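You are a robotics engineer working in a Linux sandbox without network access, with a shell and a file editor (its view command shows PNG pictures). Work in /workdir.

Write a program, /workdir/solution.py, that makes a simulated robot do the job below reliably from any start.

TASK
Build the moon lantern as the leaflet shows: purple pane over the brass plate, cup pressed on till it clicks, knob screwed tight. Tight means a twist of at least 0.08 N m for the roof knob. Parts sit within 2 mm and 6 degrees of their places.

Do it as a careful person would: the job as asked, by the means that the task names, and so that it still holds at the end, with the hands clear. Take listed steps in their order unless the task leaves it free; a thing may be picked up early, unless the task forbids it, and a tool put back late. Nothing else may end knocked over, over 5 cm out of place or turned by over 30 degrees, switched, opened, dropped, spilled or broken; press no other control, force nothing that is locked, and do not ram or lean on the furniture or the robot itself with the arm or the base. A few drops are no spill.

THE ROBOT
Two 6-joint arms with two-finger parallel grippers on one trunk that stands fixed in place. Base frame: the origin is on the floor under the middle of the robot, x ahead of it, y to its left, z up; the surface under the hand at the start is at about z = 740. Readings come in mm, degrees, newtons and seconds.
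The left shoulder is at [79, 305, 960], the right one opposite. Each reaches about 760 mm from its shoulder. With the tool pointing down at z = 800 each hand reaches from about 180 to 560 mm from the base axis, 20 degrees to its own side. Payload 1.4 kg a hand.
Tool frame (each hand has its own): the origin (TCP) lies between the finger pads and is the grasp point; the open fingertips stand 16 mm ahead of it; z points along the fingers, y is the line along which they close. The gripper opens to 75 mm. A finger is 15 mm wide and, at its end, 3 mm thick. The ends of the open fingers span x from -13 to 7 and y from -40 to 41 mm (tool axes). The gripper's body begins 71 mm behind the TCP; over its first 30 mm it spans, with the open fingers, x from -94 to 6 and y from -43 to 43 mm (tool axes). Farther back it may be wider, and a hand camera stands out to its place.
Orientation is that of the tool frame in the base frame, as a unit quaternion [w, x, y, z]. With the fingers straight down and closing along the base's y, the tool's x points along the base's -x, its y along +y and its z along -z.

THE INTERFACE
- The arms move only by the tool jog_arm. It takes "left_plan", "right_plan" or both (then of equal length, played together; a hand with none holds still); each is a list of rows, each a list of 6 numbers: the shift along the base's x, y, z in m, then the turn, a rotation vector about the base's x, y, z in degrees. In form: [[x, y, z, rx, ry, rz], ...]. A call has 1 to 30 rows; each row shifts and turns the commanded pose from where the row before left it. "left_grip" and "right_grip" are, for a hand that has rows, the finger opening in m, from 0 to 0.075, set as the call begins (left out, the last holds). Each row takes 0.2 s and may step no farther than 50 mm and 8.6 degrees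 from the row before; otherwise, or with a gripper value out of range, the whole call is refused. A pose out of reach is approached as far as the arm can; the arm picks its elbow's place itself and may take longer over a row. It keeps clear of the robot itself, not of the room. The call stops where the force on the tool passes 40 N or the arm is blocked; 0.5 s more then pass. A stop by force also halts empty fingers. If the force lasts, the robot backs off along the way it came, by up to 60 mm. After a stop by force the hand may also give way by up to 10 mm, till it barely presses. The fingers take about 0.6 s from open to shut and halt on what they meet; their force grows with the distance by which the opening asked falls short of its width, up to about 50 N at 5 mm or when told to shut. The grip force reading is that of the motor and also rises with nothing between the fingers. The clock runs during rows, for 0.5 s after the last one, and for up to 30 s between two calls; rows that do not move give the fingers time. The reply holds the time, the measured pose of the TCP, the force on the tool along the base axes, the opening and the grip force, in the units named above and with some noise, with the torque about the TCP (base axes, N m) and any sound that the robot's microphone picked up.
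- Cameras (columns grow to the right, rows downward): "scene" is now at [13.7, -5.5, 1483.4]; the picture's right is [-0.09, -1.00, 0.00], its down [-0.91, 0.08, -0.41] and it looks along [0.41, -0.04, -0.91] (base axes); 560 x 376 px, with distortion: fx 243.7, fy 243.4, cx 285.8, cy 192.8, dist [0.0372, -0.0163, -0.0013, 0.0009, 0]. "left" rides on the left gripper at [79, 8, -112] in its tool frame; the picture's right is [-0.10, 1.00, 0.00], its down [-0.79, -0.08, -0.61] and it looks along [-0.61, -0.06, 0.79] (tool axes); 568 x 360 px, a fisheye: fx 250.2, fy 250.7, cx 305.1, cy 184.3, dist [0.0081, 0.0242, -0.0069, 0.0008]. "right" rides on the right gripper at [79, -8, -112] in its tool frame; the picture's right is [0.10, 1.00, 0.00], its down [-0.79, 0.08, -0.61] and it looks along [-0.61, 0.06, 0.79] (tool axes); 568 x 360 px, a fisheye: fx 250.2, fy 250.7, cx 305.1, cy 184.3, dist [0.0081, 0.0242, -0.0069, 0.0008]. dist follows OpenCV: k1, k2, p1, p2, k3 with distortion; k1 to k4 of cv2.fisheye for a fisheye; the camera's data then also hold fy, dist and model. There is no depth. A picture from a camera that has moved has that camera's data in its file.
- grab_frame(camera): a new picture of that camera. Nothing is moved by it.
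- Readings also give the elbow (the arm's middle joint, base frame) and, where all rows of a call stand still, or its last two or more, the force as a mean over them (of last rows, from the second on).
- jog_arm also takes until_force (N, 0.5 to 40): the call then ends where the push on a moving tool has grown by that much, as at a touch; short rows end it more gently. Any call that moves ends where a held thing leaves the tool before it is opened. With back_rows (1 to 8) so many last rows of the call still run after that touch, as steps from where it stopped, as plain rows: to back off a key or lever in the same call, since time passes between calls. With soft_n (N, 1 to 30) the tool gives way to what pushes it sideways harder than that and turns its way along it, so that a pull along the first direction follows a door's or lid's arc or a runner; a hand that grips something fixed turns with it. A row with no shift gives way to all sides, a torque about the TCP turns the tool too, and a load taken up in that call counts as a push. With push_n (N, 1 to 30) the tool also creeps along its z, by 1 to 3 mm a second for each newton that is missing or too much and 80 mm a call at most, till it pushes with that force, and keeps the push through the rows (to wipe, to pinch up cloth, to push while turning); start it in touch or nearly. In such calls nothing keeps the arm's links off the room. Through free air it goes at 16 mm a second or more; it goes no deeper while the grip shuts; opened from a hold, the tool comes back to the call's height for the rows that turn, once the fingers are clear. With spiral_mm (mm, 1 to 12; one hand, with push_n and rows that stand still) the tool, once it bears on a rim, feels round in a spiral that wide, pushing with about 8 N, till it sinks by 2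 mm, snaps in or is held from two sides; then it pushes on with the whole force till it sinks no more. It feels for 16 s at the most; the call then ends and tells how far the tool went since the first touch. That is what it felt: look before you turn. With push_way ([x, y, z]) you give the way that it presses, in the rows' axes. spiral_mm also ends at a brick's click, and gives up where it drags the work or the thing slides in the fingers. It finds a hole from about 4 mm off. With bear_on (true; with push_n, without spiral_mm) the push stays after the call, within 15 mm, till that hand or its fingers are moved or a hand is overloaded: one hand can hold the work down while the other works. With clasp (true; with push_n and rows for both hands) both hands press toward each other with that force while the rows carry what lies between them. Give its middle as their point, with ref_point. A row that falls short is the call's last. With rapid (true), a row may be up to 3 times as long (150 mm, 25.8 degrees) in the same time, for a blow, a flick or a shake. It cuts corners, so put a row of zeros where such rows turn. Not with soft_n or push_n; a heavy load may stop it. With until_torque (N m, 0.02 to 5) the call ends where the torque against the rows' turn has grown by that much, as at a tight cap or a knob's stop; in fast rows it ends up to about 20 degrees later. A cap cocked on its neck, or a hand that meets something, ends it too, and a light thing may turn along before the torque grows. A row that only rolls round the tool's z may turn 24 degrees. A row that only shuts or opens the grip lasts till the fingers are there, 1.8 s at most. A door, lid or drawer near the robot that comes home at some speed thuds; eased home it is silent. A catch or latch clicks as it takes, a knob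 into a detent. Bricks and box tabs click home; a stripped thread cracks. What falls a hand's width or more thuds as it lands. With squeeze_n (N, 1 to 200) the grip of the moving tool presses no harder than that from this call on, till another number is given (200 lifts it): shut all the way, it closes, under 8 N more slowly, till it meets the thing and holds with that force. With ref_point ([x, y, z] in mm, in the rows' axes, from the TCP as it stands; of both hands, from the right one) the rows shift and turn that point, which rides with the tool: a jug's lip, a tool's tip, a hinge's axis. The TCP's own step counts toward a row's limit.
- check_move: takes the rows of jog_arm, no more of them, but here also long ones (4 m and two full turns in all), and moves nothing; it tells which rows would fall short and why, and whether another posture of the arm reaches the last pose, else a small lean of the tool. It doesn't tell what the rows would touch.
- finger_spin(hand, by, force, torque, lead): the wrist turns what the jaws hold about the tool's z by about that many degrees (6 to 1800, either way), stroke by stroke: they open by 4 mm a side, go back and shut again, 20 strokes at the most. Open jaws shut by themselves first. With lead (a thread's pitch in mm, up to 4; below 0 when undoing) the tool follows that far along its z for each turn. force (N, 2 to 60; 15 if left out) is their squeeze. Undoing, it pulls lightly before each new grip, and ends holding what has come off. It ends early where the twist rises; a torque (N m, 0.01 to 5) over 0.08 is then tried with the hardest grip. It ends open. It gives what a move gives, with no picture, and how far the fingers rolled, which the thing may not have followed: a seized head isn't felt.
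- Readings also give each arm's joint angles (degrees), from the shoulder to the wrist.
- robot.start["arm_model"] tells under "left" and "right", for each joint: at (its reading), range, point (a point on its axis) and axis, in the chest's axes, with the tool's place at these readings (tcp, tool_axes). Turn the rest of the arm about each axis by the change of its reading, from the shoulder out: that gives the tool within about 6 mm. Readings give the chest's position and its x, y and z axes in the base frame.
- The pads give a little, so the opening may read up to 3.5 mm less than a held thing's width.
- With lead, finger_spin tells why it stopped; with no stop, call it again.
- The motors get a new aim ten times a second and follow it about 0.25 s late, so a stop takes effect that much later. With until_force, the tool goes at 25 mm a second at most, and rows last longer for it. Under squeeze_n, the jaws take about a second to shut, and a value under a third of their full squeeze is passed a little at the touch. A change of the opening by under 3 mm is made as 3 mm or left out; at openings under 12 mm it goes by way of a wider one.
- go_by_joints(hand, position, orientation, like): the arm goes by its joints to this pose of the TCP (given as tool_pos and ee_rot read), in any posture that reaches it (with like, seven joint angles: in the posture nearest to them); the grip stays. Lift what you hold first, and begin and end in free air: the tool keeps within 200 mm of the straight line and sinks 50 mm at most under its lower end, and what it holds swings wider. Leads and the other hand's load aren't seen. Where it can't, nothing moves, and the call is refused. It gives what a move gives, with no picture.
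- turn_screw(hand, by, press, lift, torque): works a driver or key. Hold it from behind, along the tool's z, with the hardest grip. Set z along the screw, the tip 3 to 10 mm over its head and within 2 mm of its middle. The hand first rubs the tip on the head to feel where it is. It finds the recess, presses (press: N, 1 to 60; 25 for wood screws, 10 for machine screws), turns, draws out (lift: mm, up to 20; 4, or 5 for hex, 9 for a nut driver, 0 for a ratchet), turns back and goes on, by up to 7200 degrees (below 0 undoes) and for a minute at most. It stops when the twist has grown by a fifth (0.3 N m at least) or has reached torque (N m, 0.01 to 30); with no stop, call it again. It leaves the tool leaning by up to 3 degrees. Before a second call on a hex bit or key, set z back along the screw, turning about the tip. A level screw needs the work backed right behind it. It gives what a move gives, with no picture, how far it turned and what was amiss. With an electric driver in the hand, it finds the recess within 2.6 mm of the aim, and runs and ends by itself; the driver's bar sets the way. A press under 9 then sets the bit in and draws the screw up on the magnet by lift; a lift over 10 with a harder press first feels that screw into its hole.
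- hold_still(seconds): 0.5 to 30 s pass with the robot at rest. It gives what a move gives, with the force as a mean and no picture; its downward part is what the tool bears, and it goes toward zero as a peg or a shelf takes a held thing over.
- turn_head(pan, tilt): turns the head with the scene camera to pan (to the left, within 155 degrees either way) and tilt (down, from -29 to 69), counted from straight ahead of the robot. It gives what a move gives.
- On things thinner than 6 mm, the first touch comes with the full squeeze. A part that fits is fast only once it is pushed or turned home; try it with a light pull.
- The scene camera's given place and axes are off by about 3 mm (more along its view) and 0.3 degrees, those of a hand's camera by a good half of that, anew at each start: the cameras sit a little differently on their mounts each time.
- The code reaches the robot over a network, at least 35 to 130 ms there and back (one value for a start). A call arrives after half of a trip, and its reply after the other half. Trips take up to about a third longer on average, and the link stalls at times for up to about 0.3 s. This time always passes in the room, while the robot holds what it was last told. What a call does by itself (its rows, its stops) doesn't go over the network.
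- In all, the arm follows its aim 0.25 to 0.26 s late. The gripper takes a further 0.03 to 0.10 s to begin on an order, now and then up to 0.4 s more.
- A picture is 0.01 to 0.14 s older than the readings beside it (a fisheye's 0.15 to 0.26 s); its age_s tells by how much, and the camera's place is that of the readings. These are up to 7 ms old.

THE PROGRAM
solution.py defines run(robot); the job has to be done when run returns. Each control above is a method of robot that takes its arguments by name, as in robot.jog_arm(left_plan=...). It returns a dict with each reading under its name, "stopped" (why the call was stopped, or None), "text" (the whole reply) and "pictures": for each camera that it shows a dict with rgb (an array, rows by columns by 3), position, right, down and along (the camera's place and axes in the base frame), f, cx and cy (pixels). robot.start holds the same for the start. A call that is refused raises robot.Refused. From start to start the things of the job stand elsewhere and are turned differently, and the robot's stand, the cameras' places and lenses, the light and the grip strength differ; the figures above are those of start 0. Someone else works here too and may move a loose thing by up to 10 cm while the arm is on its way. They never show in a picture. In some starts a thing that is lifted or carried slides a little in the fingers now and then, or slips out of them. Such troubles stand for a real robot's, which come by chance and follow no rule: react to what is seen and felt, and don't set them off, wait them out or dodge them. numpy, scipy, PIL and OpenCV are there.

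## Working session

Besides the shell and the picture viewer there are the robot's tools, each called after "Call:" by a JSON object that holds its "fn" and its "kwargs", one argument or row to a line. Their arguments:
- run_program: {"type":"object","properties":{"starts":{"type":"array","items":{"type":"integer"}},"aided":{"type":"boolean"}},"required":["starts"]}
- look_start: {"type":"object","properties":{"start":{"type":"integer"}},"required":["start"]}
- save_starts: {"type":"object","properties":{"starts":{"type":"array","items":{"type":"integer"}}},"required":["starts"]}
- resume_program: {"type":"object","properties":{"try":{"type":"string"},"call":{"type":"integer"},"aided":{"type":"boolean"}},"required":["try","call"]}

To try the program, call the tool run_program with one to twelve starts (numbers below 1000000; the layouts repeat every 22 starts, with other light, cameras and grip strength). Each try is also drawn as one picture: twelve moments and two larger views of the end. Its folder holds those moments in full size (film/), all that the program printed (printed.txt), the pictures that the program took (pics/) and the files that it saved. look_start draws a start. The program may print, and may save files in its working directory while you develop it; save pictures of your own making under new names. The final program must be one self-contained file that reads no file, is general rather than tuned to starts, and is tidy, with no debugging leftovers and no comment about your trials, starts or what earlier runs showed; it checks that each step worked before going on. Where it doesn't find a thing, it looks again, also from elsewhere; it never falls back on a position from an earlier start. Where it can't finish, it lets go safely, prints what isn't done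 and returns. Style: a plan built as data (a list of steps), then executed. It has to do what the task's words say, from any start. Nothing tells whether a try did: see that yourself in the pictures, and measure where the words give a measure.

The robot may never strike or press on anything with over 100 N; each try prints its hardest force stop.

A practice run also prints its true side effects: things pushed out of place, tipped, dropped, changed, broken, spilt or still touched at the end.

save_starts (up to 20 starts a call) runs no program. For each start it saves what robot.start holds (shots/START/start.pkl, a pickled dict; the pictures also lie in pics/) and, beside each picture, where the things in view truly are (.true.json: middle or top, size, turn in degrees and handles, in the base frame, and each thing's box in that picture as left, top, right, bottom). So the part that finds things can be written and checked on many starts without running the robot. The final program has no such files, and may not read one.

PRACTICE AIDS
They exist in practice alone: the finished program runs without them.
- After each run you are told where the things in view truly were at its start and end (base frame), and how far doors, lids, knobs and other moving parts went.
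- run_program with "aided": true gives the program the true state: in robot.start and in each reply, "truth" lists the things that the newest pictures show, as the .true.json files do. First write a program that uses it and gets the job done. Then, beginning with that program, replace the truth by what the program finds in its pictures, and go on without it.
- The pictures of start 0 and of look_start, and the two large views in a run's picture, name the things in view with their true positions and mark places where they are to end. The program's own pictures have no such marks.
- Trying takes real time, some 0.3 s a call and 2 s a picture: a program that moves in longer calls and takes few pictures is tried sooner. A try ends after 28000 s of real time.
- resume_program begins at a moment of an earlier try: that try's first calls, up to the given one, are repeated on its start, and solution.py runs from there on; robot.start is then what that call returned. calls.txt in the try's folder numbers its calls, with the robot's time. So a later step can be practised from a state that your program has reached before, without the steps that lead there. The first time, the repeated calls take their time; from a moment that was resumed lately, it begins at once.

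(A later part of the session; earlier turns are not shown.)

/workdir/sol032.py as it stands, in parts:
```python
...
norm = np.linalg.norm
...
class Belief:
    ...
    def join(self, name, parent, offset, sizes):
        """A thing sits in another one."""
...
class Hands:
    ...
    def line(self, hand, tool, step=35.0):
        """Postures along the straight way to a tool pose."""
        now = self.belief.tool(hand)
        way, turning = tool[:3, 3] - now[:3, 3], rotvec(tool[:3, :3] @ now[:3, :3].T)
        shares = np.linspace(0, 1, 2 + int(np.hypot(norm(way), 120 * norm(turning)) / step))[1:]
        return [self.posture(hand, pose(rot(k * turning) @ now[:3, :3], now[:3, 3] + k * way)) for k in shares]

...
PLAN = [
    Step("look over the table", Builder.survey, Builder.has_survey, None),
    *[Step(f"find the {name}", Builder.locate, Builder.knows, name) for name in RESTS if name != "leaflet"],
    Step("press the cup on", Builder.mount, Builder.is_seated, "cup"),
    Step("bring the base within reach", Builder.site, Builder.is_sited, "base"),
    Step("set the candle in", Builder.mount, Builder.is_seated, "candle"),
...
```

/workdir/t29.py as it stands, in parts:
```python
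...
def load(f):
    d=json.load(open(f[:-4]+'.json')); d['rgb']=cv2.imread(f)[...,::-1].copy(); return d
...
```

```bash
cd /workdir && cat src/g_plan.py
```

```text
# ---------------------------------------------------------------- room to move

FINGER_SKIN = [(side, shape.skin(8)) for side, shape in FINGERS]
PALM_SKIN, CAMERA_SKIN = PALM.skin(16), CAMERA.skin(16)
SKINS = {name: shape_of(name).skin(25 if name in FIXTURES else 10) for name in NAMES}
KNUCKLES = np.array([[-94, 0, -63], [100, 0, -100], [95, 0, -135]])  # the corners of a hand that a lean brings lowest
BULGES = np.array([[90, 0, -125, 1], [-20, 0, -190, 1], [-70, 0, -190, 1]])  # the camera and the wrist
FAR = 30.0
LIFTS = np.radians([[0, -a, b, a - b - c, 0, 0] for a, b, c in
                    ((7, 0, 3), (14, 3, 5), (22, 8, 6), (32, 16, 6), (44, 28, 4), (20, 22, -10), (30, 5, 20))])
RISES = np.array([shift(z=60), shift(z=130), shift(40, 0, 170)])


class Room:
    """The room that an arm has among the things, with its fingers at some width and perhaps with a load."""

    def __init__(self, belief, hand, width, load=None, skip=(), extra=(), other=True):
        self.belief, self.hand, self.chain = belief, hand, belief.arms[hand].chain
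        self.bodies = [(np.eye(4), STAND), *belief.bodies(skip), *extra]
        if other:
            self.bodies += belief.arm_bodies(HANDS[hand == "left"])
        self.backs = [inv(place) for place, _ in self.bodies]
        parts = [(skin + [0, side * width / 2, 0], 0) for side, skin in FINGER_SKIN]
        parts += [(PALM_SKIN, 4), (apply(belief.arms[hand].mount, CAMERA_SKIN), 4)] + ([(load, 0)] if load is not None else [])
        self.skin = np.vstack([points for points, _ in parts])
        self.margin = np.concatenate([np.full(len(points), margin) for points, margin in parts] + [np.full(12, 50)])

    def clearance(self, postures):
        joints, _, tools = self.belief.links(self.hand, postures)
        links = [joints[:, k] + share * (joints[:, k + 1] - joints[:, k])
                 for k, count in ((2, 9), (3, 3)) for share in np.linspace(0, 1, count)]
        points = np.concatenate([self.skin @ tools[:, :3, :3].swapaxes(1, 2) + tools[:, None, :3, 3], np.stack(links, 1)], 1)
        least = np.minimum((points[..., 2] - self.margin).min(1) - TABLE, FAR)
        low, high = points.min(1) - FAR - 20, points.max(1) + FAR + 20
        for (place, shape), back in zip(self.bodies, self.backs):
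            corners = apply(place, np.vstack(shape.corners))
            near = np.flatnonzero(((corners.min(0) < high) & (corners.max(0) > low)).all(1))
            if len(near):
                local = apply(back, points[near])
                rows, columns = np.nonzero((np.abs(local - shape.middle) - (shape.box[1] - shape.middle)).max(2) < FAR + self.margin)
                np.minimum.at(least, near[rows], shape.distance(local[rows, columns]) - self.margin[columns])
        return least

    def lifts(self, posture):
        """Ways up from a posture: none, by the shoulder, or straight up."""
        straight, room = self.chain.solve(RISES @ self.chain.tool(posture))
        return [[]] + [[via] for via in (*(posture + LIFTS), *straight[room > 3]) if self.chain.room(via) > 2]

    def path(self, start, goal, want=22.0):
        """A short way by straight joint moves that keeps clear of everything, and by how much it misses that."""
        ends = self.clearance(np.array([start, goal]))
        tips = self.chain.tool(np.array([start, goal]))[:, :3, 3]
        known = {}

        def shortfall(a, b):
            key = a.tobytes() + b.tobytes()
            if key not in known:
                postures = np.linspace(a, b, 2 + int(np.abs(b - a) @ [18, 18, 14, 9, 7, 5]))
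                gone = norm(self.chain.tool(postures)[:, None, :3, 3] - tips, axis=2)
                need = np.minimum(want, (ends - 2 + 0.15 * gone).min(1))
                known[key] = max(0, (need - self.clearance(postures)).max())
            return known[key]

        ways = [[start, *a, *b, goal] for a in self.lifts(start) for b in self.lifts(goal)]
        ways.sort(key=lambda way: norm(np.diff(way, axis=0) * [2, 2, 1.5, 1, 0.5, 0.3], axis=1).sum())
        best = (np.inf, None)
        for way in ways:
            miss = 0
            for a, b in sorted(zip(way, way[1:]), key=lambda leg: norm(leg[1] - leg[0])):
                miss = max(miss, shortfall(a, b))
                if miss >= best[0]:
                    break
            best = min(best, (miss, way[1:]), key=lambda option: option[0])
            if best[0] == 0:
                break
        return best[1], best[0]


# ---------------------------------------------------------------- grasps

ROUND, SQUARE, LEANS = range(0, 360, 15), range(0, 360, 90), (-12, 0, 10, 20, 30, 40, 45, 50)
SIDEWAYS = [side * lean for side in (1, -1) for lean in (45, 53, 60, 75, 90, 105, 120, 135)]
STAND_OFF = 8.0
LOOSE = 6.0  # a grasp that costs this much or more only serves to move a thing about


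def grasps(points, turns, leans=LEANS, back=0.0):
    """Tool poses in a thing's frame, each with its cost, from points with theirs."""
    return [(point @ turn(z=a) @ turn(y=180 - lean) @ shift(z=-back), cost + ((lean - 12) / 25) ** 2 * (not back))
            for point, cost in points for a in turns for lean in leans]


def heights(*levels, step):
    return [(shift(z=z), abs(z - levels[0]) / step) for z in levels]


def backing(skin, grasp):
    """How far a tool has to draw back for its fingertips to be clear of the points of a thing."""
    points = apply(inv(grasp), skin)
    return float(26 - points[(points[:, 0] > -30) & (points[:, 0] < 16), 2].min())


class Grip:
    """How a thing is held: its width there, the fingers' room at each side, how far it is lifted out."""

    def __init__(self, skin, width, gap, lift, options):
        self.width, self.gap, self.lift = width, gap, lift
        self.poses, self.costs = map(np.array, zip(*options))
        self.firm = (self.costs < LOOSE) & (self.poses[:, 2, 2] < 0.1)
        self.approaches = np.array([grasp @ shift(z=-backing(skin, grasp) - STAND_OFF) for grasp in self.poses])


GRIPS = {
    "cup": Grip(SKINS["cup"], 44, 14, 15, grasps(heights(19, 22, step=10), ROUND)),
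    "base": Grip(SKINS["cup"] + DECK * UP, 44, 14, 15, grasps(heights(DECK + 19, DECK + 22, step=10), ROUND)),
    "candle": Grip(SKINS["candle"], 36.5, 14, 15, grasps(heights(36, 44, step=10), ROUND)),
    "post": Grip(SKINS[POSTS[0]], 20, 9, 26, grasps(heights(58, 72, 88, step=30), SQUARE)),
    "pane": Grip(SKINS[PANES[0]], 4, 11, 30, grasps(heights(82, 76, 88, step=20), (0, 180))),
    "crown": Grip(SKINS["crown"], 30, 11, 15, grasps([(quarter @ shift(y=-45) @ point, cost) for quarter in QUARTERS
                                                      for point, cost in heights(18, 20, step=6)], (0, 180))),
    "roof": Grip(SKINS["roof"], 27.7, 12, 15, grasps(heights(52, 55, step=10), SQUARE)),
    "knob": Grip(SKINS["knob"], 28, 12, 15, grasps(heights(13, step=1), range(0, 360, 30), [0] + SIDEWAYS, 7) + grasps(
        [(shift(z=15) @ turn(x=a), LOOSE + abs(a) / 40) for a in (-80, -50, -25, 25, 50, 80)], (0, 180), SIDEWAYS, 7)),
}
HANDLES = {kind(name): Grip(SKINS[name], GRIPS[kind(name)].width, GRIPS[kind(name)].gap, 0, grasps(heights(50, 65, step=30), turns))
           for name, turns in ((POSTS[0], SQUARE), (PANES[0], (0, 180)))}


def raised(poses, height):
    return poses + pose(np.zeros((3, 3)), height * UP) * [[1], [1], [1], [0]]


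def skin_of(belief, name):
    """Points all over a thing and its contents, in its own frame."""
    return np.vstack([apply(inv(belief.pose(name)) @ belief.pose(n), SKINS[n]) for n in belief.family(name)])


def strain(belief, hand, *tools):
    """A cost for postures near the arm's limits, infinite beyond them."""
    total = 0
    for tool in tools:
        q, room = belief.solve(hand, tool)
        reach = np.hypot(tool[..., 0, 3] + 30, np.minimum(np.abs(tool[..., 1, 3]), 60))
        over_stand = ((tool[..., ::2, :] @ BULGES.T).swapaxes(-1, -2) - STAND.box[1, ::2]).max(-1).min(-1)
        total = np.maximum(total, np.where((room > 2) & (reach > 225) & (over_stand > 30), 6 / np.maximum(room, 2) + (q[..., 4] / 0.8) ** 2, np.inf))
    return total


def squeeze_cost(room, tools):
    """A cost for how little room a hand has in these poses and on its way out of them."""
    least = np.minimum(*[room.clearance(room.belief.solve(room.hand, tools @ shift(z=-back))[0]) for back in (0, 30)])
    return np.where(least > 1.5, 3 / np.maximum(least, 1.5), np.inf)


def reach_costs(belief, grip, hand, places, rise, able=True):
    """For each place of a thing and each grasp: what it costs to hold it there, to raise it and to draw back."""
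    if len(places) > 100:
        return np.vstack([reach_costs(belief, grip, hand, places[k:k + 100], rise, able) for k in range(0, len(places), 100)])
    axes = np.einsum("pi,gij->pgj", places[:, 2, :3], grip.poses[:, :3, :3])
    lowest = places[:, None, 2, 3] + places[:, 2, :3] @ grip.poses[:, :3, 3].T + (axes @ KNUCKLES.T).min(2)
    rows, columns = np.nonzero((np.abs(axes[..., 1]) < 0.2) & (axes[..., 2] < 0.1) & (lowest > TABLE + 6) & able)
    tools, costs = places[rows] @ grip.poses[columns], np.full(axes.shape[:2], np.inf)
    costs[rows, columns] = strain(belief, hand, tools, raised(tools, rise), places[rows] @ grip.approaches[columns])
    return costs + (axes[..., 1] / 0.15) ** 2 + 2 * (1 + axes[..., 2]) ** 2


def pick_costs(belief, name, hand, grip=None, **scene):
    """The cost of each grasp of a thing where it is. A loaded hand has only the grasp that it has."""
    grip, place = grip or GRIPS[kind(name)], belief.pose(name)
    if name in belief.holder or hand in belief.holder.values():
        unlike = norm((grip.poses - inv(place) @ belief.tool(hand)) * [60, 60, 60, 1], axis=(1, 2))
        return np.where((unlike == unlike.min()) & (belief.holder.get(name) == hand), grip.costs, np.inf)
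    costs = grip.costs + reach_costs(belief, grip, hand, place[None], grip.lift)[0]
    able = np.flatnonzero(np.isfinite(costs))
    if len(able):
        costs[able] += squeeze_cost(Room(belief, hand, grip.width + 2 * grip.gap, other=False, **scene), place @ grip.poses[able])
    return costs


def seat_costs(belief, name, hand, goals, able=True):
    """For each of a part's places in the lantern and each grasp: what it costs to set it in."""
    grip = GRIPS[kind(name)]
    return reach_costs(belief, grip, hand, goals, FITS[kind(name)].entry + 20, able & grip.firm)


Transfer = namedtuple("Transfer", "cost hand grasp goal", defaults=(np.inf, None, None, None))


def best_transfer(belief, name, goals, onward=None, extra=()):
    """The cheapest way to take a thing to one of the goals.

    The goals are its places in the lantern, or, where their onward costs are given, places on the table."""
    grip, options, best = GRIPS[kind(name)], [], Transfer()
    for hand in HANDS:
        costs = pick_costs(belief, name, hand)
        if onward is None:
            total = costs + seat_costs(belief, name, hand, goals, np.isfinite(costs))
        else:
            total = costs + reach_costs(belief, grip, hand, goals, 20, np.isfinite(costs)) + onward[:, None]
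        for flat in np.argsort(total, axis=None)[:200]:
            goal, grasp = np.unravel_index(flat, total.shape)
            options.append(Transfer(total[goal, grasp], hand, grip.poses[grasp], goal))
    for option in sorted(options, key=lambda option: option.cost):
        if option.cost + 0.6 >= best.cost:
            break
        goal = goals[option.goal]
        room = Room(belief, option.hand, grip.width + 12, skip=belief.family(name), extra=[(goal, shape_of(name)), *extra], other=False)
        cost = option.cost + squeeze_cost(room, goal @ option.grasp[None])[0]
        if cost < best.cost:
            best = option._replace(cost=cost)
    return best


ARCS = np.array([[g for g, _ in grasps(heights(13, step=1), range(720, 0, -10), [lean], 7)] for lean in (0, 15, 30)])


def best_arc(belief, place):
    """The cheapest way to turn the knob: a transfer whose grasp is the run of grasps that one stroke goes through."""
    best = Transfer()
    for hand in HANDS:
        for lean, able in enumerate(strain(belief, hand, place @ ARCS, place @ ARCS @ shift(z=-20)) < 1.7):
            ends = np.flatnonzero(np.diff(np.r_[0, able, 0])).reshape(-1, 2)
            for first, last in ends[ends[:, 1] - ends[:, 0] > 4]:
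                cost = 30 / min(last - first, 22) + 1.5 * lean
                if cost < best.cost:
                    best = Transfer(cost, hand, ARCS[lean, first:last][:22])
    return best


VIEWS = np.array([g for back in (80, 130) for g, _ in grasps(heights(0, step=1), ROUND, (0, 15, 30, 45), back)])


def viewpoints(belief, point, skip=()):
    """Hands and tool poses for a close and open view of a point: the best first, then ones well apart from it."""
    options, tools = [], shift(*point) @ VIEWS
    bodies = [(place, shape, 3) for place, shape in [(np.eye(4), STAND), *belief.bodies(skip)]]
    for hand in HANDS:
        costs = strain(belief, hand, tools) + norm(VIEWS[:, :3, 3], axis=1) / 60 + 3 * (1 + VIEWS[:, 2, 2])
        able = np.flatnonzero(np.isfinite(costs))
        if len(able):
            clear = Room(belief, hand, 75, other=False).clearance(belief.solve(hand, tools[able])[0])
            options += [(costs[k] + 30 / c, hand, tools[k]) for k, c in zip(able, clear) if c > 20]
    eyes = []
    for _, hand, tool in sorted(options, key=lambda option: option[0]):
        eye = (tool @ belief.arms[hand].mount)[:3, 3]
        if all(norm(eye - other) > 90 for other in eyes) and not hidden(eye, point[None], bodies)[0]:
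            eyes.append(eye)
            yield hand, tool


# ---------------------------------------------------------------- places on the table

def distance_map(bodies):
    """How far each cell of the grid is from the ground that the bodies cover."""
    free = np.ones(GRID[0].shape, np.uint8)
    for place, shape in bodies:
        cv2.fillConvexPoly(free, cv2.convexHull(cells_of(apply(place, np.vstack(shape.corners))).astype(np.int32)), 0)
    return CELL * cv2.distanceTransform(free, cv2.DIST_L2, 5).clip(0, 1000)


def least_under(distances, places, name):
    """The least value of a map under a thing, for each of its places."""
    return value_at(distances, SKINS[name] @ places[:, :3, :3].swapaxes(1, 2) + places[:, None, :3, 3]).min(1)


def resting_places(belief, name, table, keep_out=(), count=50):
    """Poses in which a thing can be put down on free table, and a cost for how crowded each is."""
    radius = norm(np.vstack(shape_of(name).corners)[:, :2], axis=1).max() + 8 * (name == "knob")
    room = np.minimum(distance_map(belief.bodies(belief.family(name))), distance_map(keep_out) - 35) - radius
    spans = [np.hypot(GRID[0] - arm.chain.origin[0], GRID[1] - arm.chain.origin[1]) for arm in belief.arms.values()]
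    crowding = np.where((room > 8) & (table > radius), 25 / np.clip(room, 8, 60), np.inf)
    merit = crowding + np.abs(np.minimum(*spans) - 370) / 100 + np.maximum(*spans) / 400 + np.maximum(270 - GRID[0], 0) / 20
    places, costs = [], []
    for _ in range(count):
        cell = np.unravel_index(merit.argmin(), merit.shape)
        if np.isfinite(merit[cell]):
            for rest, _, _ in RESTS[name]:
                spot, centred = shift(GRID[0][cell], GRID[1][cell], TABLE), shift(*-apply(rest, shape_of(name).middle)[:2]) @ rest
                places += [spot @ turn(z=yaw) @ centred for yaw in range(0, 360, 30)]
                costs += [crowding[cell] + max(270 - GRID[0][cell], 0) / 30] * 12
            merit[np.hypot(GRID[0] - GRID[0][cell], GRID[1] - GRID[1][cell]) < 45] = np.inf
    return np.reshape(places, (-1, 4, 4)), np.array(costs)


def onward_costs(belief, name, places, crowding, home):
    """What it costs to get a thing home from each place, at once or by way of another; home has each grasp's cost there."""
    grip = GRIPS[kind(name)]
    there = np.hstack([reach_costs(belief, grip, hand, places, 20) + grip.costs for hand in HANDS]) + crowding[:, None]
    direct = (there + np.hstack(home)).min(1)
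    return crowding + np.minimum(direct, 4 + (there + (there + direct[:, None]).min(0)).min(1))


def places_of(name, base):
    """A part's places in a lantern whose base has this pose."""
    parent, offsets = SEATS[name]
    return (base if parent == "base" else places_of(parent, base)[0]) @ offsets


def free_seats(belief, name):
    """Which of a part's places no other part has taken."""
    parent, offsets = SEATS[name]
    taken = [belief.seat[n][0][:3, 3] for n in belief.children(parent) if kind(n) == kind(name) and n != name]
    return np.array([all(norm(offset[:3, 3] - other) > 10 for other in taken) for offset in offsets])


def fitting_costs(belief, names, sites):
    """For each of some like parts, each pose of the base and each place in it: the cost of the best hand and grasp.

    A grasp that is not to be had where the part is counts as dear, as the part or its rack can be moved first."""
    step = 1 + len(SEATS[names[0]][1]) // 8
    grip, goals, costs = GRIPS[kind(names[0])], sites[:, None] @ places_of(names[0], np.eye(4))[::step], []
    for hand in HANDS:
        nearer = (belief.pose(names[0])[1, 3] > 0) == (hand == "left")
        detour = 4 if names[0] in RESTS else 10 if nearer else np.inf
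        picks = np.array([np.minimum(pick_costs(belief, name, hand), grip.costs + detour) for name in names])
        seats = seat_costs(belief, names[0], hand, goals.reshape(-1, 4, 4), np.isfinite(picks).any(0))
        costs.append((picks[:, None] + seats).min(2).reshape(len(names), len(sites), -1))
    return np.where(free_seats(belief, names[0])[::step], np.minimum(*costs).clip(0, 100), 1000)


def building_costs(belief, names, sites):
    """What it costs to fit these parts, for each pose of the base."""
    total, posts = np.zeros(len(sites)), [name for name in names if name in POSTS]
    for name in set(names) - set(posts):
        total += fitting_costs(belief, [name], sites)[0].min(1)
    if posts:
        total += [costs[linear_sum_assignment(costs)].sum() for costs in fitting_costs(belief, posts, sites).swapaxes(0, 1)]
    return total


def clearing_costs(belief, name, places, table):
    """What it costs to stand a thing in each place: fixtures and the table's rim forbid, loose parts have to go first."""
    rim = least_under(table, places, name)
    costs = np.where(rim > 0, 10 / rim.clip(4, 40), np.inf)
    for other in set(belief.local) - set(belief.parent) - {name}:
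        gap = least_under(distance_map([(belief.pose(other), shape_of(other))]), places, name)
        fixed = other in FIXTURES or other == "base"
        costs += np.where(gap > 10, 40 / gap.clip(4, 80), np.inf) if fixed else np.interp(gap, [15, 60], [3, 0])
    return costs


def lantern_sites(belief, table, parts):
    """The better poses for the base, its present one first, with what each costs to clear and to build on."""
    here, yaws = belief.pose("base"), range(-45, 45, 15)
    spots = [shift(x, y, TABLE) for x in range(300, 480, 15) for y in range(-150, 151, 20)]
    sites = np.array([here] + [spot @ turn(z=yaw_of(here) + yaw) for spot in spots for yaw in yaws])
    costs = clearing_costs(belief, "base", sites, table) + np.abs(sites[:, 1, 3]) / 100
    costs[0] = min(costs[0], 10) - 3
    costs += np.repeat([best_arc(belief, places_of("knob", spot)[0]).cost for spot in [here] + spots], [1] + [len(yaws)] * len(spots))
    chosen = np.r_[0, 1 + np.argsort(costs[1:])[:200]]
    return sites[chosen], costs[chosen] + building_costs(belief, parts, sites[chosen])


NUDGES = [(shift(size * np.cos(a), size * np.sin(a)), turn(z=yaw), size / 40 + abs(yaw) / 25) for yaw in (0, -12, 12, -23, 23)
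          for size, a in [(0, 0)] + [(size, a) for size in (20, 38) for a in np.radians([90, 135, 180, 225, 270])]]


def best_nudge(belief, name, rack, home, table):
    """Where, not far from its home, a rack is best slid to for a thing to come within reach, and the gain."""
    saved, base = belief.copy(), belief.pose("base")[None]
    places = np.array([belief.pose(rack)] + [move @ home @ spin for move, spin, _ in NUDGES])
    costs = clearing_costs(belief, rack, places, table) + np.array([0] + [1 + cost for _, _, cost in NUDGES])
    costs[0] = min(costs[0], 10)
    for k in np.flatnonzero(np.isfinite(costs)):
        belief.put(rack, places[k], np.zeros(6))
        if name in belief.children(rack):
            costs[k] += building_costs(belief, belief.children(rack), base)[0]
        else:
            costs[k] += 2 * min(20, *[pick_costs(belief, name, hand).min() for hand in HANDS])
    belief.restore(saved)
    return places[costs.argmin()], costs[0] - costs.min()


def best_handle(belief, rack, place):
    """The best way to slide a rack to a place by a part that stands in it; the transfer's goal is that part."""
    best = Transfer()
    for name in belief.children(rack):
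        grip, seat = HANDLES[kind(name)], belief.seat[name][0]
        for hand in HANDS:
            costs = pick_costs(belief, name, hand, grip) + reach_costs(belief, grip, hand, (place @ seat)[None], 0)[0]
            if costs.min() + norm(seat[:2, 3]) / 40 < best.cost:
                best = Transfer(costs.min() + norm(seat[:2, 3]) / 40, hand, grip.poses[costs.argmin()], name)
    return best
```

```bash
cd /workdir && cat t37.py jr.py ed.py rs.sh; cat devhead.py x8.py; nproc; free -g
```

```text
# real slides: truth - belief (tool fixed, belief at take) for held things, change since the closing
from dev import *
t=open('/workdir/t34.py').read(); exec(t[t.index('TN='):t.index("def err")]); TN['base']='lantern base'; MID['base']=14
def scan(d):
    L=pickle.load(open(d+'/log.pkl','rb')); run=d.split('/')[-1]; cur={}; out=[]; last=None
    for f in sorted(glob.glob(d+'/st/p*.pkl')):
        c=int(f[-7:-4]); st=pickle.loads(pickle.load(open(f,'rb'))[0]); h=revive(Builder,None,st); b=h.belief
        held={b.root(n):hd for n,hd in b.holder.items()}
        for n in list(cur):
            if n not in held: out.append((n,cur.pop(n)))
        for n,hd in held.items():
            def e(bb,cc,local):
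                P=bb.tool(hd)@local; m=apply(P,[0,0,MID[kind(n)]]); T=[t for t in L[cc-1][3]['truth'] if t['name']==TN[kind(n)]]
                if not T: return np.full(4,np.nan)
                t=min(T,key=lambda t:norm(t['centre']-m)); R=bb.tool(hd)[:3,:3]; v=unit(R[:,0]*[1,1,0]); dd=t['centre']-m
                return np.array([dd@v,dd@np.cross(UP,v),dd[2],t['tilt']-tilt_of(P)])
            if n not in cur: cur[n]=dict(local=inv(b.tool(hd))@b.pose(n),seq=[]); pb,pc=last; m=apply(pb.pose(n),[0,0,MID[kind(n)]]); T=[t for t in L[pc-1][3]['truth'] if t['name']==TN[kind(n)]]; cur[n]['z0']=min(T,key=lambda t:norm(t['centre']-m))['centre'][2]-m[2] if T else 0
            cur[n]['seq'].append((c,e(b,c,cur[n]['local'])-[0,0,cur[n]['z0'],0]))
        last=(b,c)
    return out
if __name__=='__main__':
  for d in sorted(sum([glob.glob('/workdir/runs/%s*'%r) for r in sys.argv[1:]],[])):
    o=scan(d); print(d[-11:],len(o),'holds')
    for n,v in o:
        E=np.array([e for c,e in v['seq'][:3]])
        if np.nanmax(np.abs(E[:,2]))>2.5 or np.nanmax(np.abs(E[:,3]))>2.6: print('   ',n,' '.join('%d:%s'%(c,','.join('%.0f'%x for x in e)) for c,e in v['seq'][:5]))
# jr.py runs 'patch a=>b;;c=>d' : replays journals with the present (patched) source, reports errors of held parts over their seats
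import glob,sys,pickle,multiprocessing as mp
src=''.join(open(f).read() for f in sorted(glob.glob('/workdir/src/*.py')))
for p in (sys.argv[2].split(';;') if len(sys.argv)>2 and sys.argv[2] else []):
    a,b=p.split('=>'); assert a in src,a; src=src.replace(a,b.replace('\\n','\n'))
t=open('/workdir/dev.py').read(); exec(t.replace("for f in sorted(glob.glob('/workdir/src/*.py')): exec(compile(open(f).read(),f,'exec'))","exec(src)"))
t=open('/workdir/t34.py').read(); exec(t[t.index('TN='):t.index("if __name__")])
def play(d):
    global note
    ev=[]; HL=[]
    def note(*a):
        if 'held' in a[0]: HL.append((d[-2:],c,*a[1:]))
        else: ev.append(a[1]+(' %s/%d'%(d[-2:],c) if a[1] in b.holder else ''))
    L=pickle.load(open(d+'/log.pkl','rb')); J=pickle.load(open(d+'/journal.pkl','rb')); R={}; low=[]
    h=revive(Builder,None,pickle.load(open(sorted(glob.glob(d+'/st/m*.pkl'))[0],'rb'))); b=h.belief; s=None
    for n,a,k,arms,c in J:
        for x,v in arms.items(): h.arms[x].q,h.arms[x].aim,h.arms[x].width=v
        if n=='look':
            if b.parent.get('knob'): break
            h.eyes.robot=Still(a[0],pickle.load(open(d+'/st/p%03d.pkl'%c,'rb'))[2]); s=h.eyes.look(*a,**k); low+=[n for n in s.matches if n not in b.parent and (s.agreement(n) or 1)<.55]
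            e=err(b,a[0],L[c-1][3]['truth'])
            if e and len(R.setdefault((d[-2:],e[0]),[]))<4: R[d[-2:],e[0]].append(e)
        elif n=='discover': h.eyes.discover(s,*a[1:])
        elif n=='loosen' and abs(a[1][4]-.0349)<1e-3: b.loosen(a[0],a[1]*.15)
        else: getattr(b,n)(*a,**k)
    pickle.dump(HL,open(d+'/held.pkl','wb'))
    return R,ev,low
ds=[d for r in sys.argv[1].split(',') for d in sorted(glob.glob('/workdir/runs/%s*'%r)) if os.path.exists(d+'/journal.pkl')]
ds.sort(key=lambda d:-os.path.getsize(d+'/journal.pkl'))
with mp.Pool(2) as P: out=P.map(play,ds,1)
R={k:v for r,_,_ in out for k,v in r.items()}; R=dict(sorted(R.items()))
from collections import Counter
if len(sys.argv)>3: report(R)
else:
    for k in TN:
        E=np.array([np.mean([x[1] for x in v],0) for (r,n),v in R.items() if kind(n)==k]); print(k,' '.join('%.1f±%.1f'%(m,s) for m,s in zip(E.mean(0),E.std(0))),end=' | ')
print('shifted',dict(Counter(e for _,ev,_ in out for e in ev)),'low',dict(Counter(e for _,_,l in out for e in l)))
def edit(p,*pairs):
    s=open(p).read()
    for a,b in zip(pairs[::2],pairs[1::2]):
        assert s.count(a)==1,(p,s.count(a),a)
        s=s.replace(a,b)
    open(p,'w').write(s)
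def between(p,a,b,new):
    s=open(p).read(); i=s.index(a); j=s.index(b,i+1) if b else len(s); open(p,'w').write(s[:i]+new+s[j:])
#!/bin/bash
# rs.sh run : short report
for d in runs/$1*; do echo "== $d"; grep -v "    line\|     dip" $d/notes.txt | grep "TROUBLE\|SITE\|NUDGE\|RELAY\|LOCATED\|SHIFTED\|BLOCKED\|>>\|Error\|slid\|Traceback" | sed -e 's/np.float64//g' | cut -c1-${2:-130} | head -${3:-14}; grep MARK $d/notes.txt | tail -1; done


# ---- dev
import pickle, time
LOG = []; SHORT = []
def note(*a):
    with open("notes.txt", "a") as f: print("[%d]" % CALLS[0], *[str(np.round(x, 1).tolist()).replace(" ", "") if isinstance(x, np.ndarray) else round(x, 2) if isinstance(x, float) else x for x in a], file=f)
CALLS = [0]
class Rec:
    def __init__(s, r): s.r = r; s.start = r.start; s.Refused = r.Refused
    def __getattr__(s, n):
        def call(**kw):
            r = getattr(s.r, n)(**kw); CALLS[0] += 1
            LOG.append((CALLS[0], n, kw, {k: v for k, v in r.items() if k != "pictures"}))
            odd = [l for l in r["text"].split("\n") if not l.startswith(("left_", "right_", "chest", "head pan", "time_s", "left joints", "right joints", "stops so far"))]
            if odd and n != "grab_frame": note("   >>", n, odd)
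            return r
        return call
def state(h):
    b = h.belief
    return dict(b={k: v for k, v in b.__dict__.items() if k != "arms"}, e={k: v for k, v in h.eyes.__dict__.items() if k not in ("robot", "belief")},
                a={n: {k: (v.__dict__ if k == "chain" else v) for k, v in a.__dict__.items() if k not in ("robot", "belief", "reply")} for n, a in h.arms.items()},
                h={k: v for k, v in h.__dict__.items() if k not in ("robot", "arms", "belief", "eyes")}, calls=CALLS[0])
def revive(cls, robot, st):
    h = cls.__new__(cls); h.robot = robot; h.arms = {}; h.__dict__.update(st["h"])
    h.belief = Belief.__new__(Belief); h.belief.__dict__.update(st["b"], arms=h.arms)
    h.eyes = Eyes.__new__(Eyes); h.eyes.__dict__.update(st["e"], robot=robot, belief=h.belief)
    for n, d in st["a"].items():
        a = h.arms[n] = Arm.__new__(Arm); a.__dict__.update(d, robot=robot, belief=h.belief); a.chain = Chain.__new__(Chain); a.chain.__dict__.update(d["chain"])
    CALLS[0] = st["calls"]
    return h
CUR = [None]
def mark(tag):
    os.makedirs("st", exist_ok=True); pickle.dump(state(CUR[0]), open("st/m%03d.pkl" % CALLS[0], "wb")); note("==== MARK", tag, "cpu %d" % time.process_time())
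_sight = Eyes.sight
def _s(self, camera, reply=None):
    if reply: return _sight(self, camera, reply)
    st = pickle.dumps(state(CUR[0])) if CUR[0] else None
    s = _sight(self, camera); p = s.picture
    if st:
        os.makedirs("st", exist_ok=True)
        pickle.dump((st, camera, dict(rgb=p.rgb, f=p.focal[0], fy=p.focal[1], cx=p.centre[0], cy=p.centre[1], dist=p.lens, model="fisheye" if p.fisheye else "", right=p.told[:3, 0], down=p.told[:3, 1], along=p.told[:3, 2], position=p.told[:3, 3])), open("st/p%03d.pkl" % CALLS[0], "wb"))
    return s
Eyes.sight = _s
_look = Eyes.look
def _l(self, *a, **k):
    s = _look(self, *a, **k); low = " ".join("%s %.2f(%.1f)" % (n, v, s.seen[n].share) for n, v in s.matches.items() if v < 0.45 and s.seen[n].share > .25)
    if low: note("     low:", low)
    return s
Eyes.look = _l
def truths(reply,place,r=75):
    return ' '.join('%s(%s/%d/%d)'%(t['name'].split()[-1][:4],','.join('%d'%v for v in t['centre']),t['yaw'],t['tilt']) for t in reply.get('truth',[]) if norm(np.array(t['centre'][:2])-place[:2,3])<r and t['name'] not in('battery candle','candle cup') and (t['tilt'] or t['name']!='grooved post'))
exec(open('/workdir/xlib.py').read())
def main(robot):
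    h=CUR[0]=Builder(robot); undone=carry_out(h,PLAN); print('undone',len(undone))
2
               total        used        free      shared  buff/cache   available
Mem:               3           0           2           0           0           3
Swap:              0           0           0
```

```bash
cd /workdir && cat t39.py; ls runs | tail -7; grep -n "dip\|BLOCK" runs/032*56/notes.txt | awk -F'[][]' '{print}' | grep -B6 -m2 BLOCK | cut -c1-170; cat runs/03[12]*/notes.txt | grep "  dip" | wc -l
```

```text
from dev import *
R=pickle.load(open('t38.pkl','rb')); quiet={}; out=[]
for run,c,n,z,tl,sl,M,W in R:
    M=M@eval(sys.argv[1]) if len(sys.argv)>1 else M.sum(1)
    near=M[np.abs(sl)<=1].max(); far=np.where(sl>=2.5,M,-9); s=sl[far.argmax()]; g=far.max()-near
    if z<-2.9 or g>0.03: out.append('%s/%d %s t%.1f b%.1f g%.2f'%(run,c,n[:4],-z,s,g))
    else: quiet.setdefault(kind(n),[]).append((g,W))
print(' | '.join(out)); print({k:(np.round(np.percentile(np.array(v)[:,0],[50,90]),2).tolist(),round(np.median(np.array(v)[:,1]))) for k,v in quiet.items()})
031_start42
032_start49
032_start51
032_start52
032_start53
032_start56
032_start57
23:[35]      dip [[0.8,-0.8]] [-1.5]
24:[36]      dip [[0.5,0.0]] [-1.9]
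25:[36]    BLOCKED 0.0 0.0 base(450,-210,754/77/0)
--
31:[43]      dip [[0.7,0.1]] [-2.3]
32:[44]      dip [[1.5,1.2]] [-4.7]
83:[119]      dip [[-0.7,1.1]] [-3.6]
104:[147]      dip [[0.2,0.3]] [8.8]
105:[148]      dip [[1.0,0.7]] [8.0]
106:[149]      dip [[2.6,1.3]] [7.6]
107:[149]    BLOCKED 0.0 0.0 post(382,4,823/-90/2)
463
```

```bash
cd /workdir && cat > t40.py <<'E'
import re,glob,json,numpy as np
for f in sorted(glob.glob('runs/03[12]*/notes.txt')):
    seq=[]; part=None; line=None
    for l in open(f):
        if ' PLAN ' in l: part=l.split('PLAN ')[1][:4]
        m=re.match(r'\[(\d+)\] +(line|dip) (\S+) (\S+)',l)
        if m:
            o,h=np.array(json.loads(m[3])),np.array(json.loads(m[4]))
            if m[2]=='line': line=(o,h); seq=[]
            else: seq.append((o,h))
        if seq and ('BLOCKED' in l or ' press ' in l or ' down ' in l):
            g=[(round(float(np.linalg.norm(o-line[0],axis=1).max()),1),round(float(h.min()),1)) for o,h in seq]
            if any(a>1.8 for a,b in g) and part not in('cup ','cand'): print(f[14:16],l.split()[0],part,'B' if 'BLOCKED' in l else 'ok',round(line[1].min(),1),' '.join('%s@%s'%x for x in g),end=' | ')
            seq=[]
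E
python t40.py | cut -c1-6500
```

```text
36 [231] post ok 6.1 1.9@-5.0 | 36 [258] post ok 4.9 0.8@-1.7 1.0@-2.9 3.0@-7.5 | 37 [108] post ok 3.6 1.1@-2.4 1.1@-2.9 3.4@-9.9 | 37 [191] post ok 6.7 0.4@-2.0 2.7@-5.0 | 37 [213] purp ok 5.2 1.2@-2.2 1.9@-4.4 1.6@-10.8 | 38 [116] post ok 5.0 0.7@-0.9 3.1@-5.6 | 38 [247] post ok 5.2 0.9@-0.9 2.3@-2.4 4.2@-4.8 | 41 [176] post ok 3.9 1.0@-2.2 2.4@-4.1 | 41 [330] teal ok 7.6 0.9@-1.5 1.1@-5.3 1.6@-11.6 2.3@-14.7 | 42 [138] post ok 5.5 1.5@-1.9 1.3@-2.5 4.7@-9.8 | 42 [162] post ok 6.3 1.2@-2.8 2.4@-6.2 | 42 [270] oran ok 4.7 0.9@-2.8 0.8@-5.4 0.9@-12.1 2.3@-14.3 | 42 [304] yell ok 5.7 1.0@-3.5 0.7@-12.5 2.3@-15.2 | 42 [447] knob ok 4.9 0.9@-0.6 1.7@-2.0 1.9@-3.0 | 49 [199] post ok 5.3 0.7@-1.5 2.4@-2.7 2.6@-3.0 | 49 [228] post ok 5.2 0.9@-0.9 1.7@-2.1 2.4@-2.7 5.1@-6.8 | 49 [339] purp B 5.1 0.4@-2.6 1.2@-5.3 0.6@-6.9 3.3@-7.6 | 49 [562] knob ok 2.9 1.6@-1.9 2.1@-4.4 | 51 [132] post ok 4.8 0.9@-1.0 1.5@-2.3 4.7@-8.2 | 51 [178] post ok 5.5 0.5@-1.0 1.0@-1.5 1.9@-2.7 5.1@-9.3 | 51 [201] post ok 4.9 0.8@-1.7 2.7@-4.8 | 52 [131] post ok 5.5 0.6@1.6 4.0@-7.9 | 52 [170] post ok 5.1 0.3@-1.5 2.5@-4.8 | 52 [199] post ok 3.8 2.0@-4.7 | 52 [229] post B 4.1 1.6@-0.4 1.9@-0.6 | 52 [278] purp ok 5.0 1.8@-1.6 1.9@-4.6 0.8@-16.2 | 52 [336] yell B 5.4 1.0@-4.8 2.9@-6.0 5.7@-6.8 | 53 [113] post ok 6.2 0.3@-1.7 1.4@-2.4 4.1@-6.6 | 53 [142] post ok 4.8 2.3@-3.5 | 53 [202] post ok 3.0 0.2@-0.3 2.8@-8.6 | 53 [271] oran ok 5.5 1.1@-3.2 1.1@-10.8 2.2@-13.0 | 53 [303] yell B 6.6 1.1@-5.4 1.0@-8.8 2.5@-9.4 | 56 [149] post B 10.7 0.6@8.8 1.5@8.0 3.2@7.6 | 56 [159] post B 10.4 1.4@8.7 1.9@7.8 5.4@6.9 9.7@5.9 27.5@2.0 | 56 [371] post ok 5.1 0.4@1.1 4.7@-4.9 | 56 [468] post ok 4.1 0.7@-2.7 3.2@-7.4 | 56 [615] yell B 4.9 0.5@-1.1 0.6@-5.0 2.5@-5.4 6.6@-6.3 | 56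 [622] yell B 3.9 0.9@-1.7 0.5@-5.0 1.9@-5.2 7.1@-6.1 | 57 [193] post ok 3.6 0.8@-1.8 2.7@-5.9 | 57 [252] post ok 5.0 0.5@-3.0 2.4@-6.2 | 57 [289] post ok 4.2 0.3@-2.3 1.2@-3.0 4.2@-9.5 | 57 [494] knob ok 4.6 0.7@-1.2 1.0@-1.7 2.0@-4.4 | 
```

```bash
cd /workdir && grep -n ">>" runs/0[23]*/notes.txt | grep -v "snap\|click" | sed -e 's/.*start//' | cut -c1-200 | grep -i "left the\|slip\|thud\|lost\|fell" | head; grep -B4 -A3 "TROUBLE" runs/032*49/notes.txt | cut -c1-170 | head -40
```

```text
49/notes.txt:39:[53]    >> jog_arm ['stopped in row 6 (right hand): the held thing left the tool; the commanded pose is now the measured one']
49/notes.txt:65:[95]    >> jog_arm ['stopped in row 7 (left hand): the held thing left the tool; the commanded pose is now the measured one']
[48]   at [-1.2,-0.4,-1.1]
[50]   width 27.5
[52] travel right [377.0,-493.0,816.0] 3 0
[53]    >> jog_arm ['stopped in row 6 (right hand): the held thing left the tool; the commanded pose is now the measured one']
[53] TROUBLE the right arm was held up (stopped in row 6 (right hand): the held thing left the tool; the commanded pose is now the measured one) 
[55] travel right [130.0,-560.0,1000.0] 1 0
[58] RECOVER {'pane rack': 0.88, 'post rack': 0.91, 'base': 0.86, 'crown': 0.97, 'candle': 0.89, 'knob': 0.91} None
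[58] ==== MARK bring the base within reach cpu 23
--
[90]   at [-0.1,0.2,0.1]
[92]   width 43.0
[94] travel left [390.0,-30.0,802.0] 2 0
[95]    >> jog_arm ['stopped in row 7 (left hand): the held thing left the tool; the commanded pose is now the measured one']
[95] TROUBLE the left arm was held up (stopped in row 7 (left hand): the held thing left the tool; the commanded pose is now the measured one) 
[97] travel left [130.0,560.0,1000.0] 1 0
[100] RECOVER {'pane rack': 0.87, 'post rack': 0.92, 'roof': 0.95, 'crown': 0.97, 'candle': 0.89, 'knob': 0.89} None
[100] ==== MARK bring the base within reach cpu 38
--
[566]    after base(375,-22,754/-163/0) pane(361,21,811/-163/0) pane(332,-36,811/-73/0) pane(388,-65,811/-163/0) pane(418,-9,811/-72/0) crow(375,-22,868/-162/0) roof(375,
[566] ==== MARK put the knob on cpu 107
[566] ARC 3.5 right 15
[566] travel left [130.0,560.0,1000.0] 2 0
[567] TROUBLE the right hand cannot reach [380. -36. 994.] 
[569] RECOVER {'pane rack': 0.82, 'post rack': 0.87, 'base': 0.78} None
[569] ==== MARK screw the knob tight cpu 108
[569] ARC 3.5 right 15
[569] TROUBLE the right hand cannot reach [380. -35. 994.] 
[571] RECOVER {'pane rack': 0.8, 'post rack': 0.88, 'base': 0.78} None
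[571] ==== MARK screw the knob tight cpu 108
[571] ARC 3.5 right 15
[571] TROUBLE the right hand cannot reach [379. -35. 994.] 
[573] RECOVER {'pane rack': 0.8, 'post rack': 0.87, 'base': 0.78} None
[573] ==== MARK screw the knob tight cpu 109
[573] ARC 3.5 right 15
[573] TROUBLE the right hand cannot reach [379. -35. 994.] 
[575] RECOVER {'pane rack': 0.8, 'post rack': 0.87, 'base': 0.78} None
[575] ==== MARK screw the knob tight cpu 109
[575] ARC 3.5 right 15
[575] TROUBLE the right hand cannot reach [379. -35. 994.] 
```

```bash
cd /workdir && cat > t41.py <<'E'
import pickle,numpy as np
L=pickle.load(open('runs/032_start49/log.pkl','rb'))
for cs,h,nm in (((50,51,52,53,54,57,58),'right','roof'),((92,93,94,95,96,99,100),'left','base')):
    for c in cs:
        _,n,kw,r=L[c-1]
        print(c,n,len(kw.get(h+'_plan',[])),r.get('time_s'),r.get(h+'_tool_pos'),r.get(h+'_width'),[(np.round(t['centre']).tolist(),round(t['yaw']),round(t['tilt'])) for t in r.get('truth',[]) if nm in t['name'] and 'knob' not in t['name']])
E
python t41.py
```

```text
50 jog_arm 1 119.0 [483.8, -104.0, 796.0] 27.5 [([482.0, -105.0, 774.0], -93, 0)]
51 jog_arm 8 121.2 [484.0, -104.6, 808.9] 27.5 [([482.0, -105.0, 782.0], -94, 2)]
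52 grab_frame 0 None None None [([482.0, -105.0, 782.0], -94, 2)]
53 jog_arm 29 125.2 [454.7, -117.3, 923.0] 0.0 [([485.0, -105.0, 773.0], -87, 0)]
54 jog_arm 1 126.2 [454.6, -117.0, 922.9] 16.0 [([485.0, -105.0, 773.0], -87, 0)]
57 turn_head 0 135.5 [133.6, -563.2, 1000.9] 16.0 [([485.0, -105.0, 773.0], -87, 0)]
58 grab_frame 0 None None None [([485.0, -105.0, 773.0], -87, 0)]
92 jog_arm 1 216.6 [535.4, 96.3, 782.6] 43.0 [([535.0, 99.0, 754.0], 167, 0)]
93 jog_arm 9 219.0 [528.7, 99.0, 786.0] 43.0 [([527.0, 102.0, 757.0], 167, 2)]
94 grab_frame 0 None None None [([527.0, 102.0, 757.0], 167, 2)]
95 jog_arm 14 222.1 [481.5, 35.9, 836.2] 0.0 [([533.0, 98.0, 754.0], 167, 0)]
96 jog_arm 1 223.0 [481.3, 35.7, 836.1] 16.0 [([533.0, 98.0, 754.0], 167, 0)]
99 turn_head 0 232.9 [129.3, 554.1, 998.4] 16.0 [([533.0, 98.0, 754.0], 167, 0)]
100 grab_frame 0 None None None [([533.0, 98.0, 754.0], 167, 0)]
```

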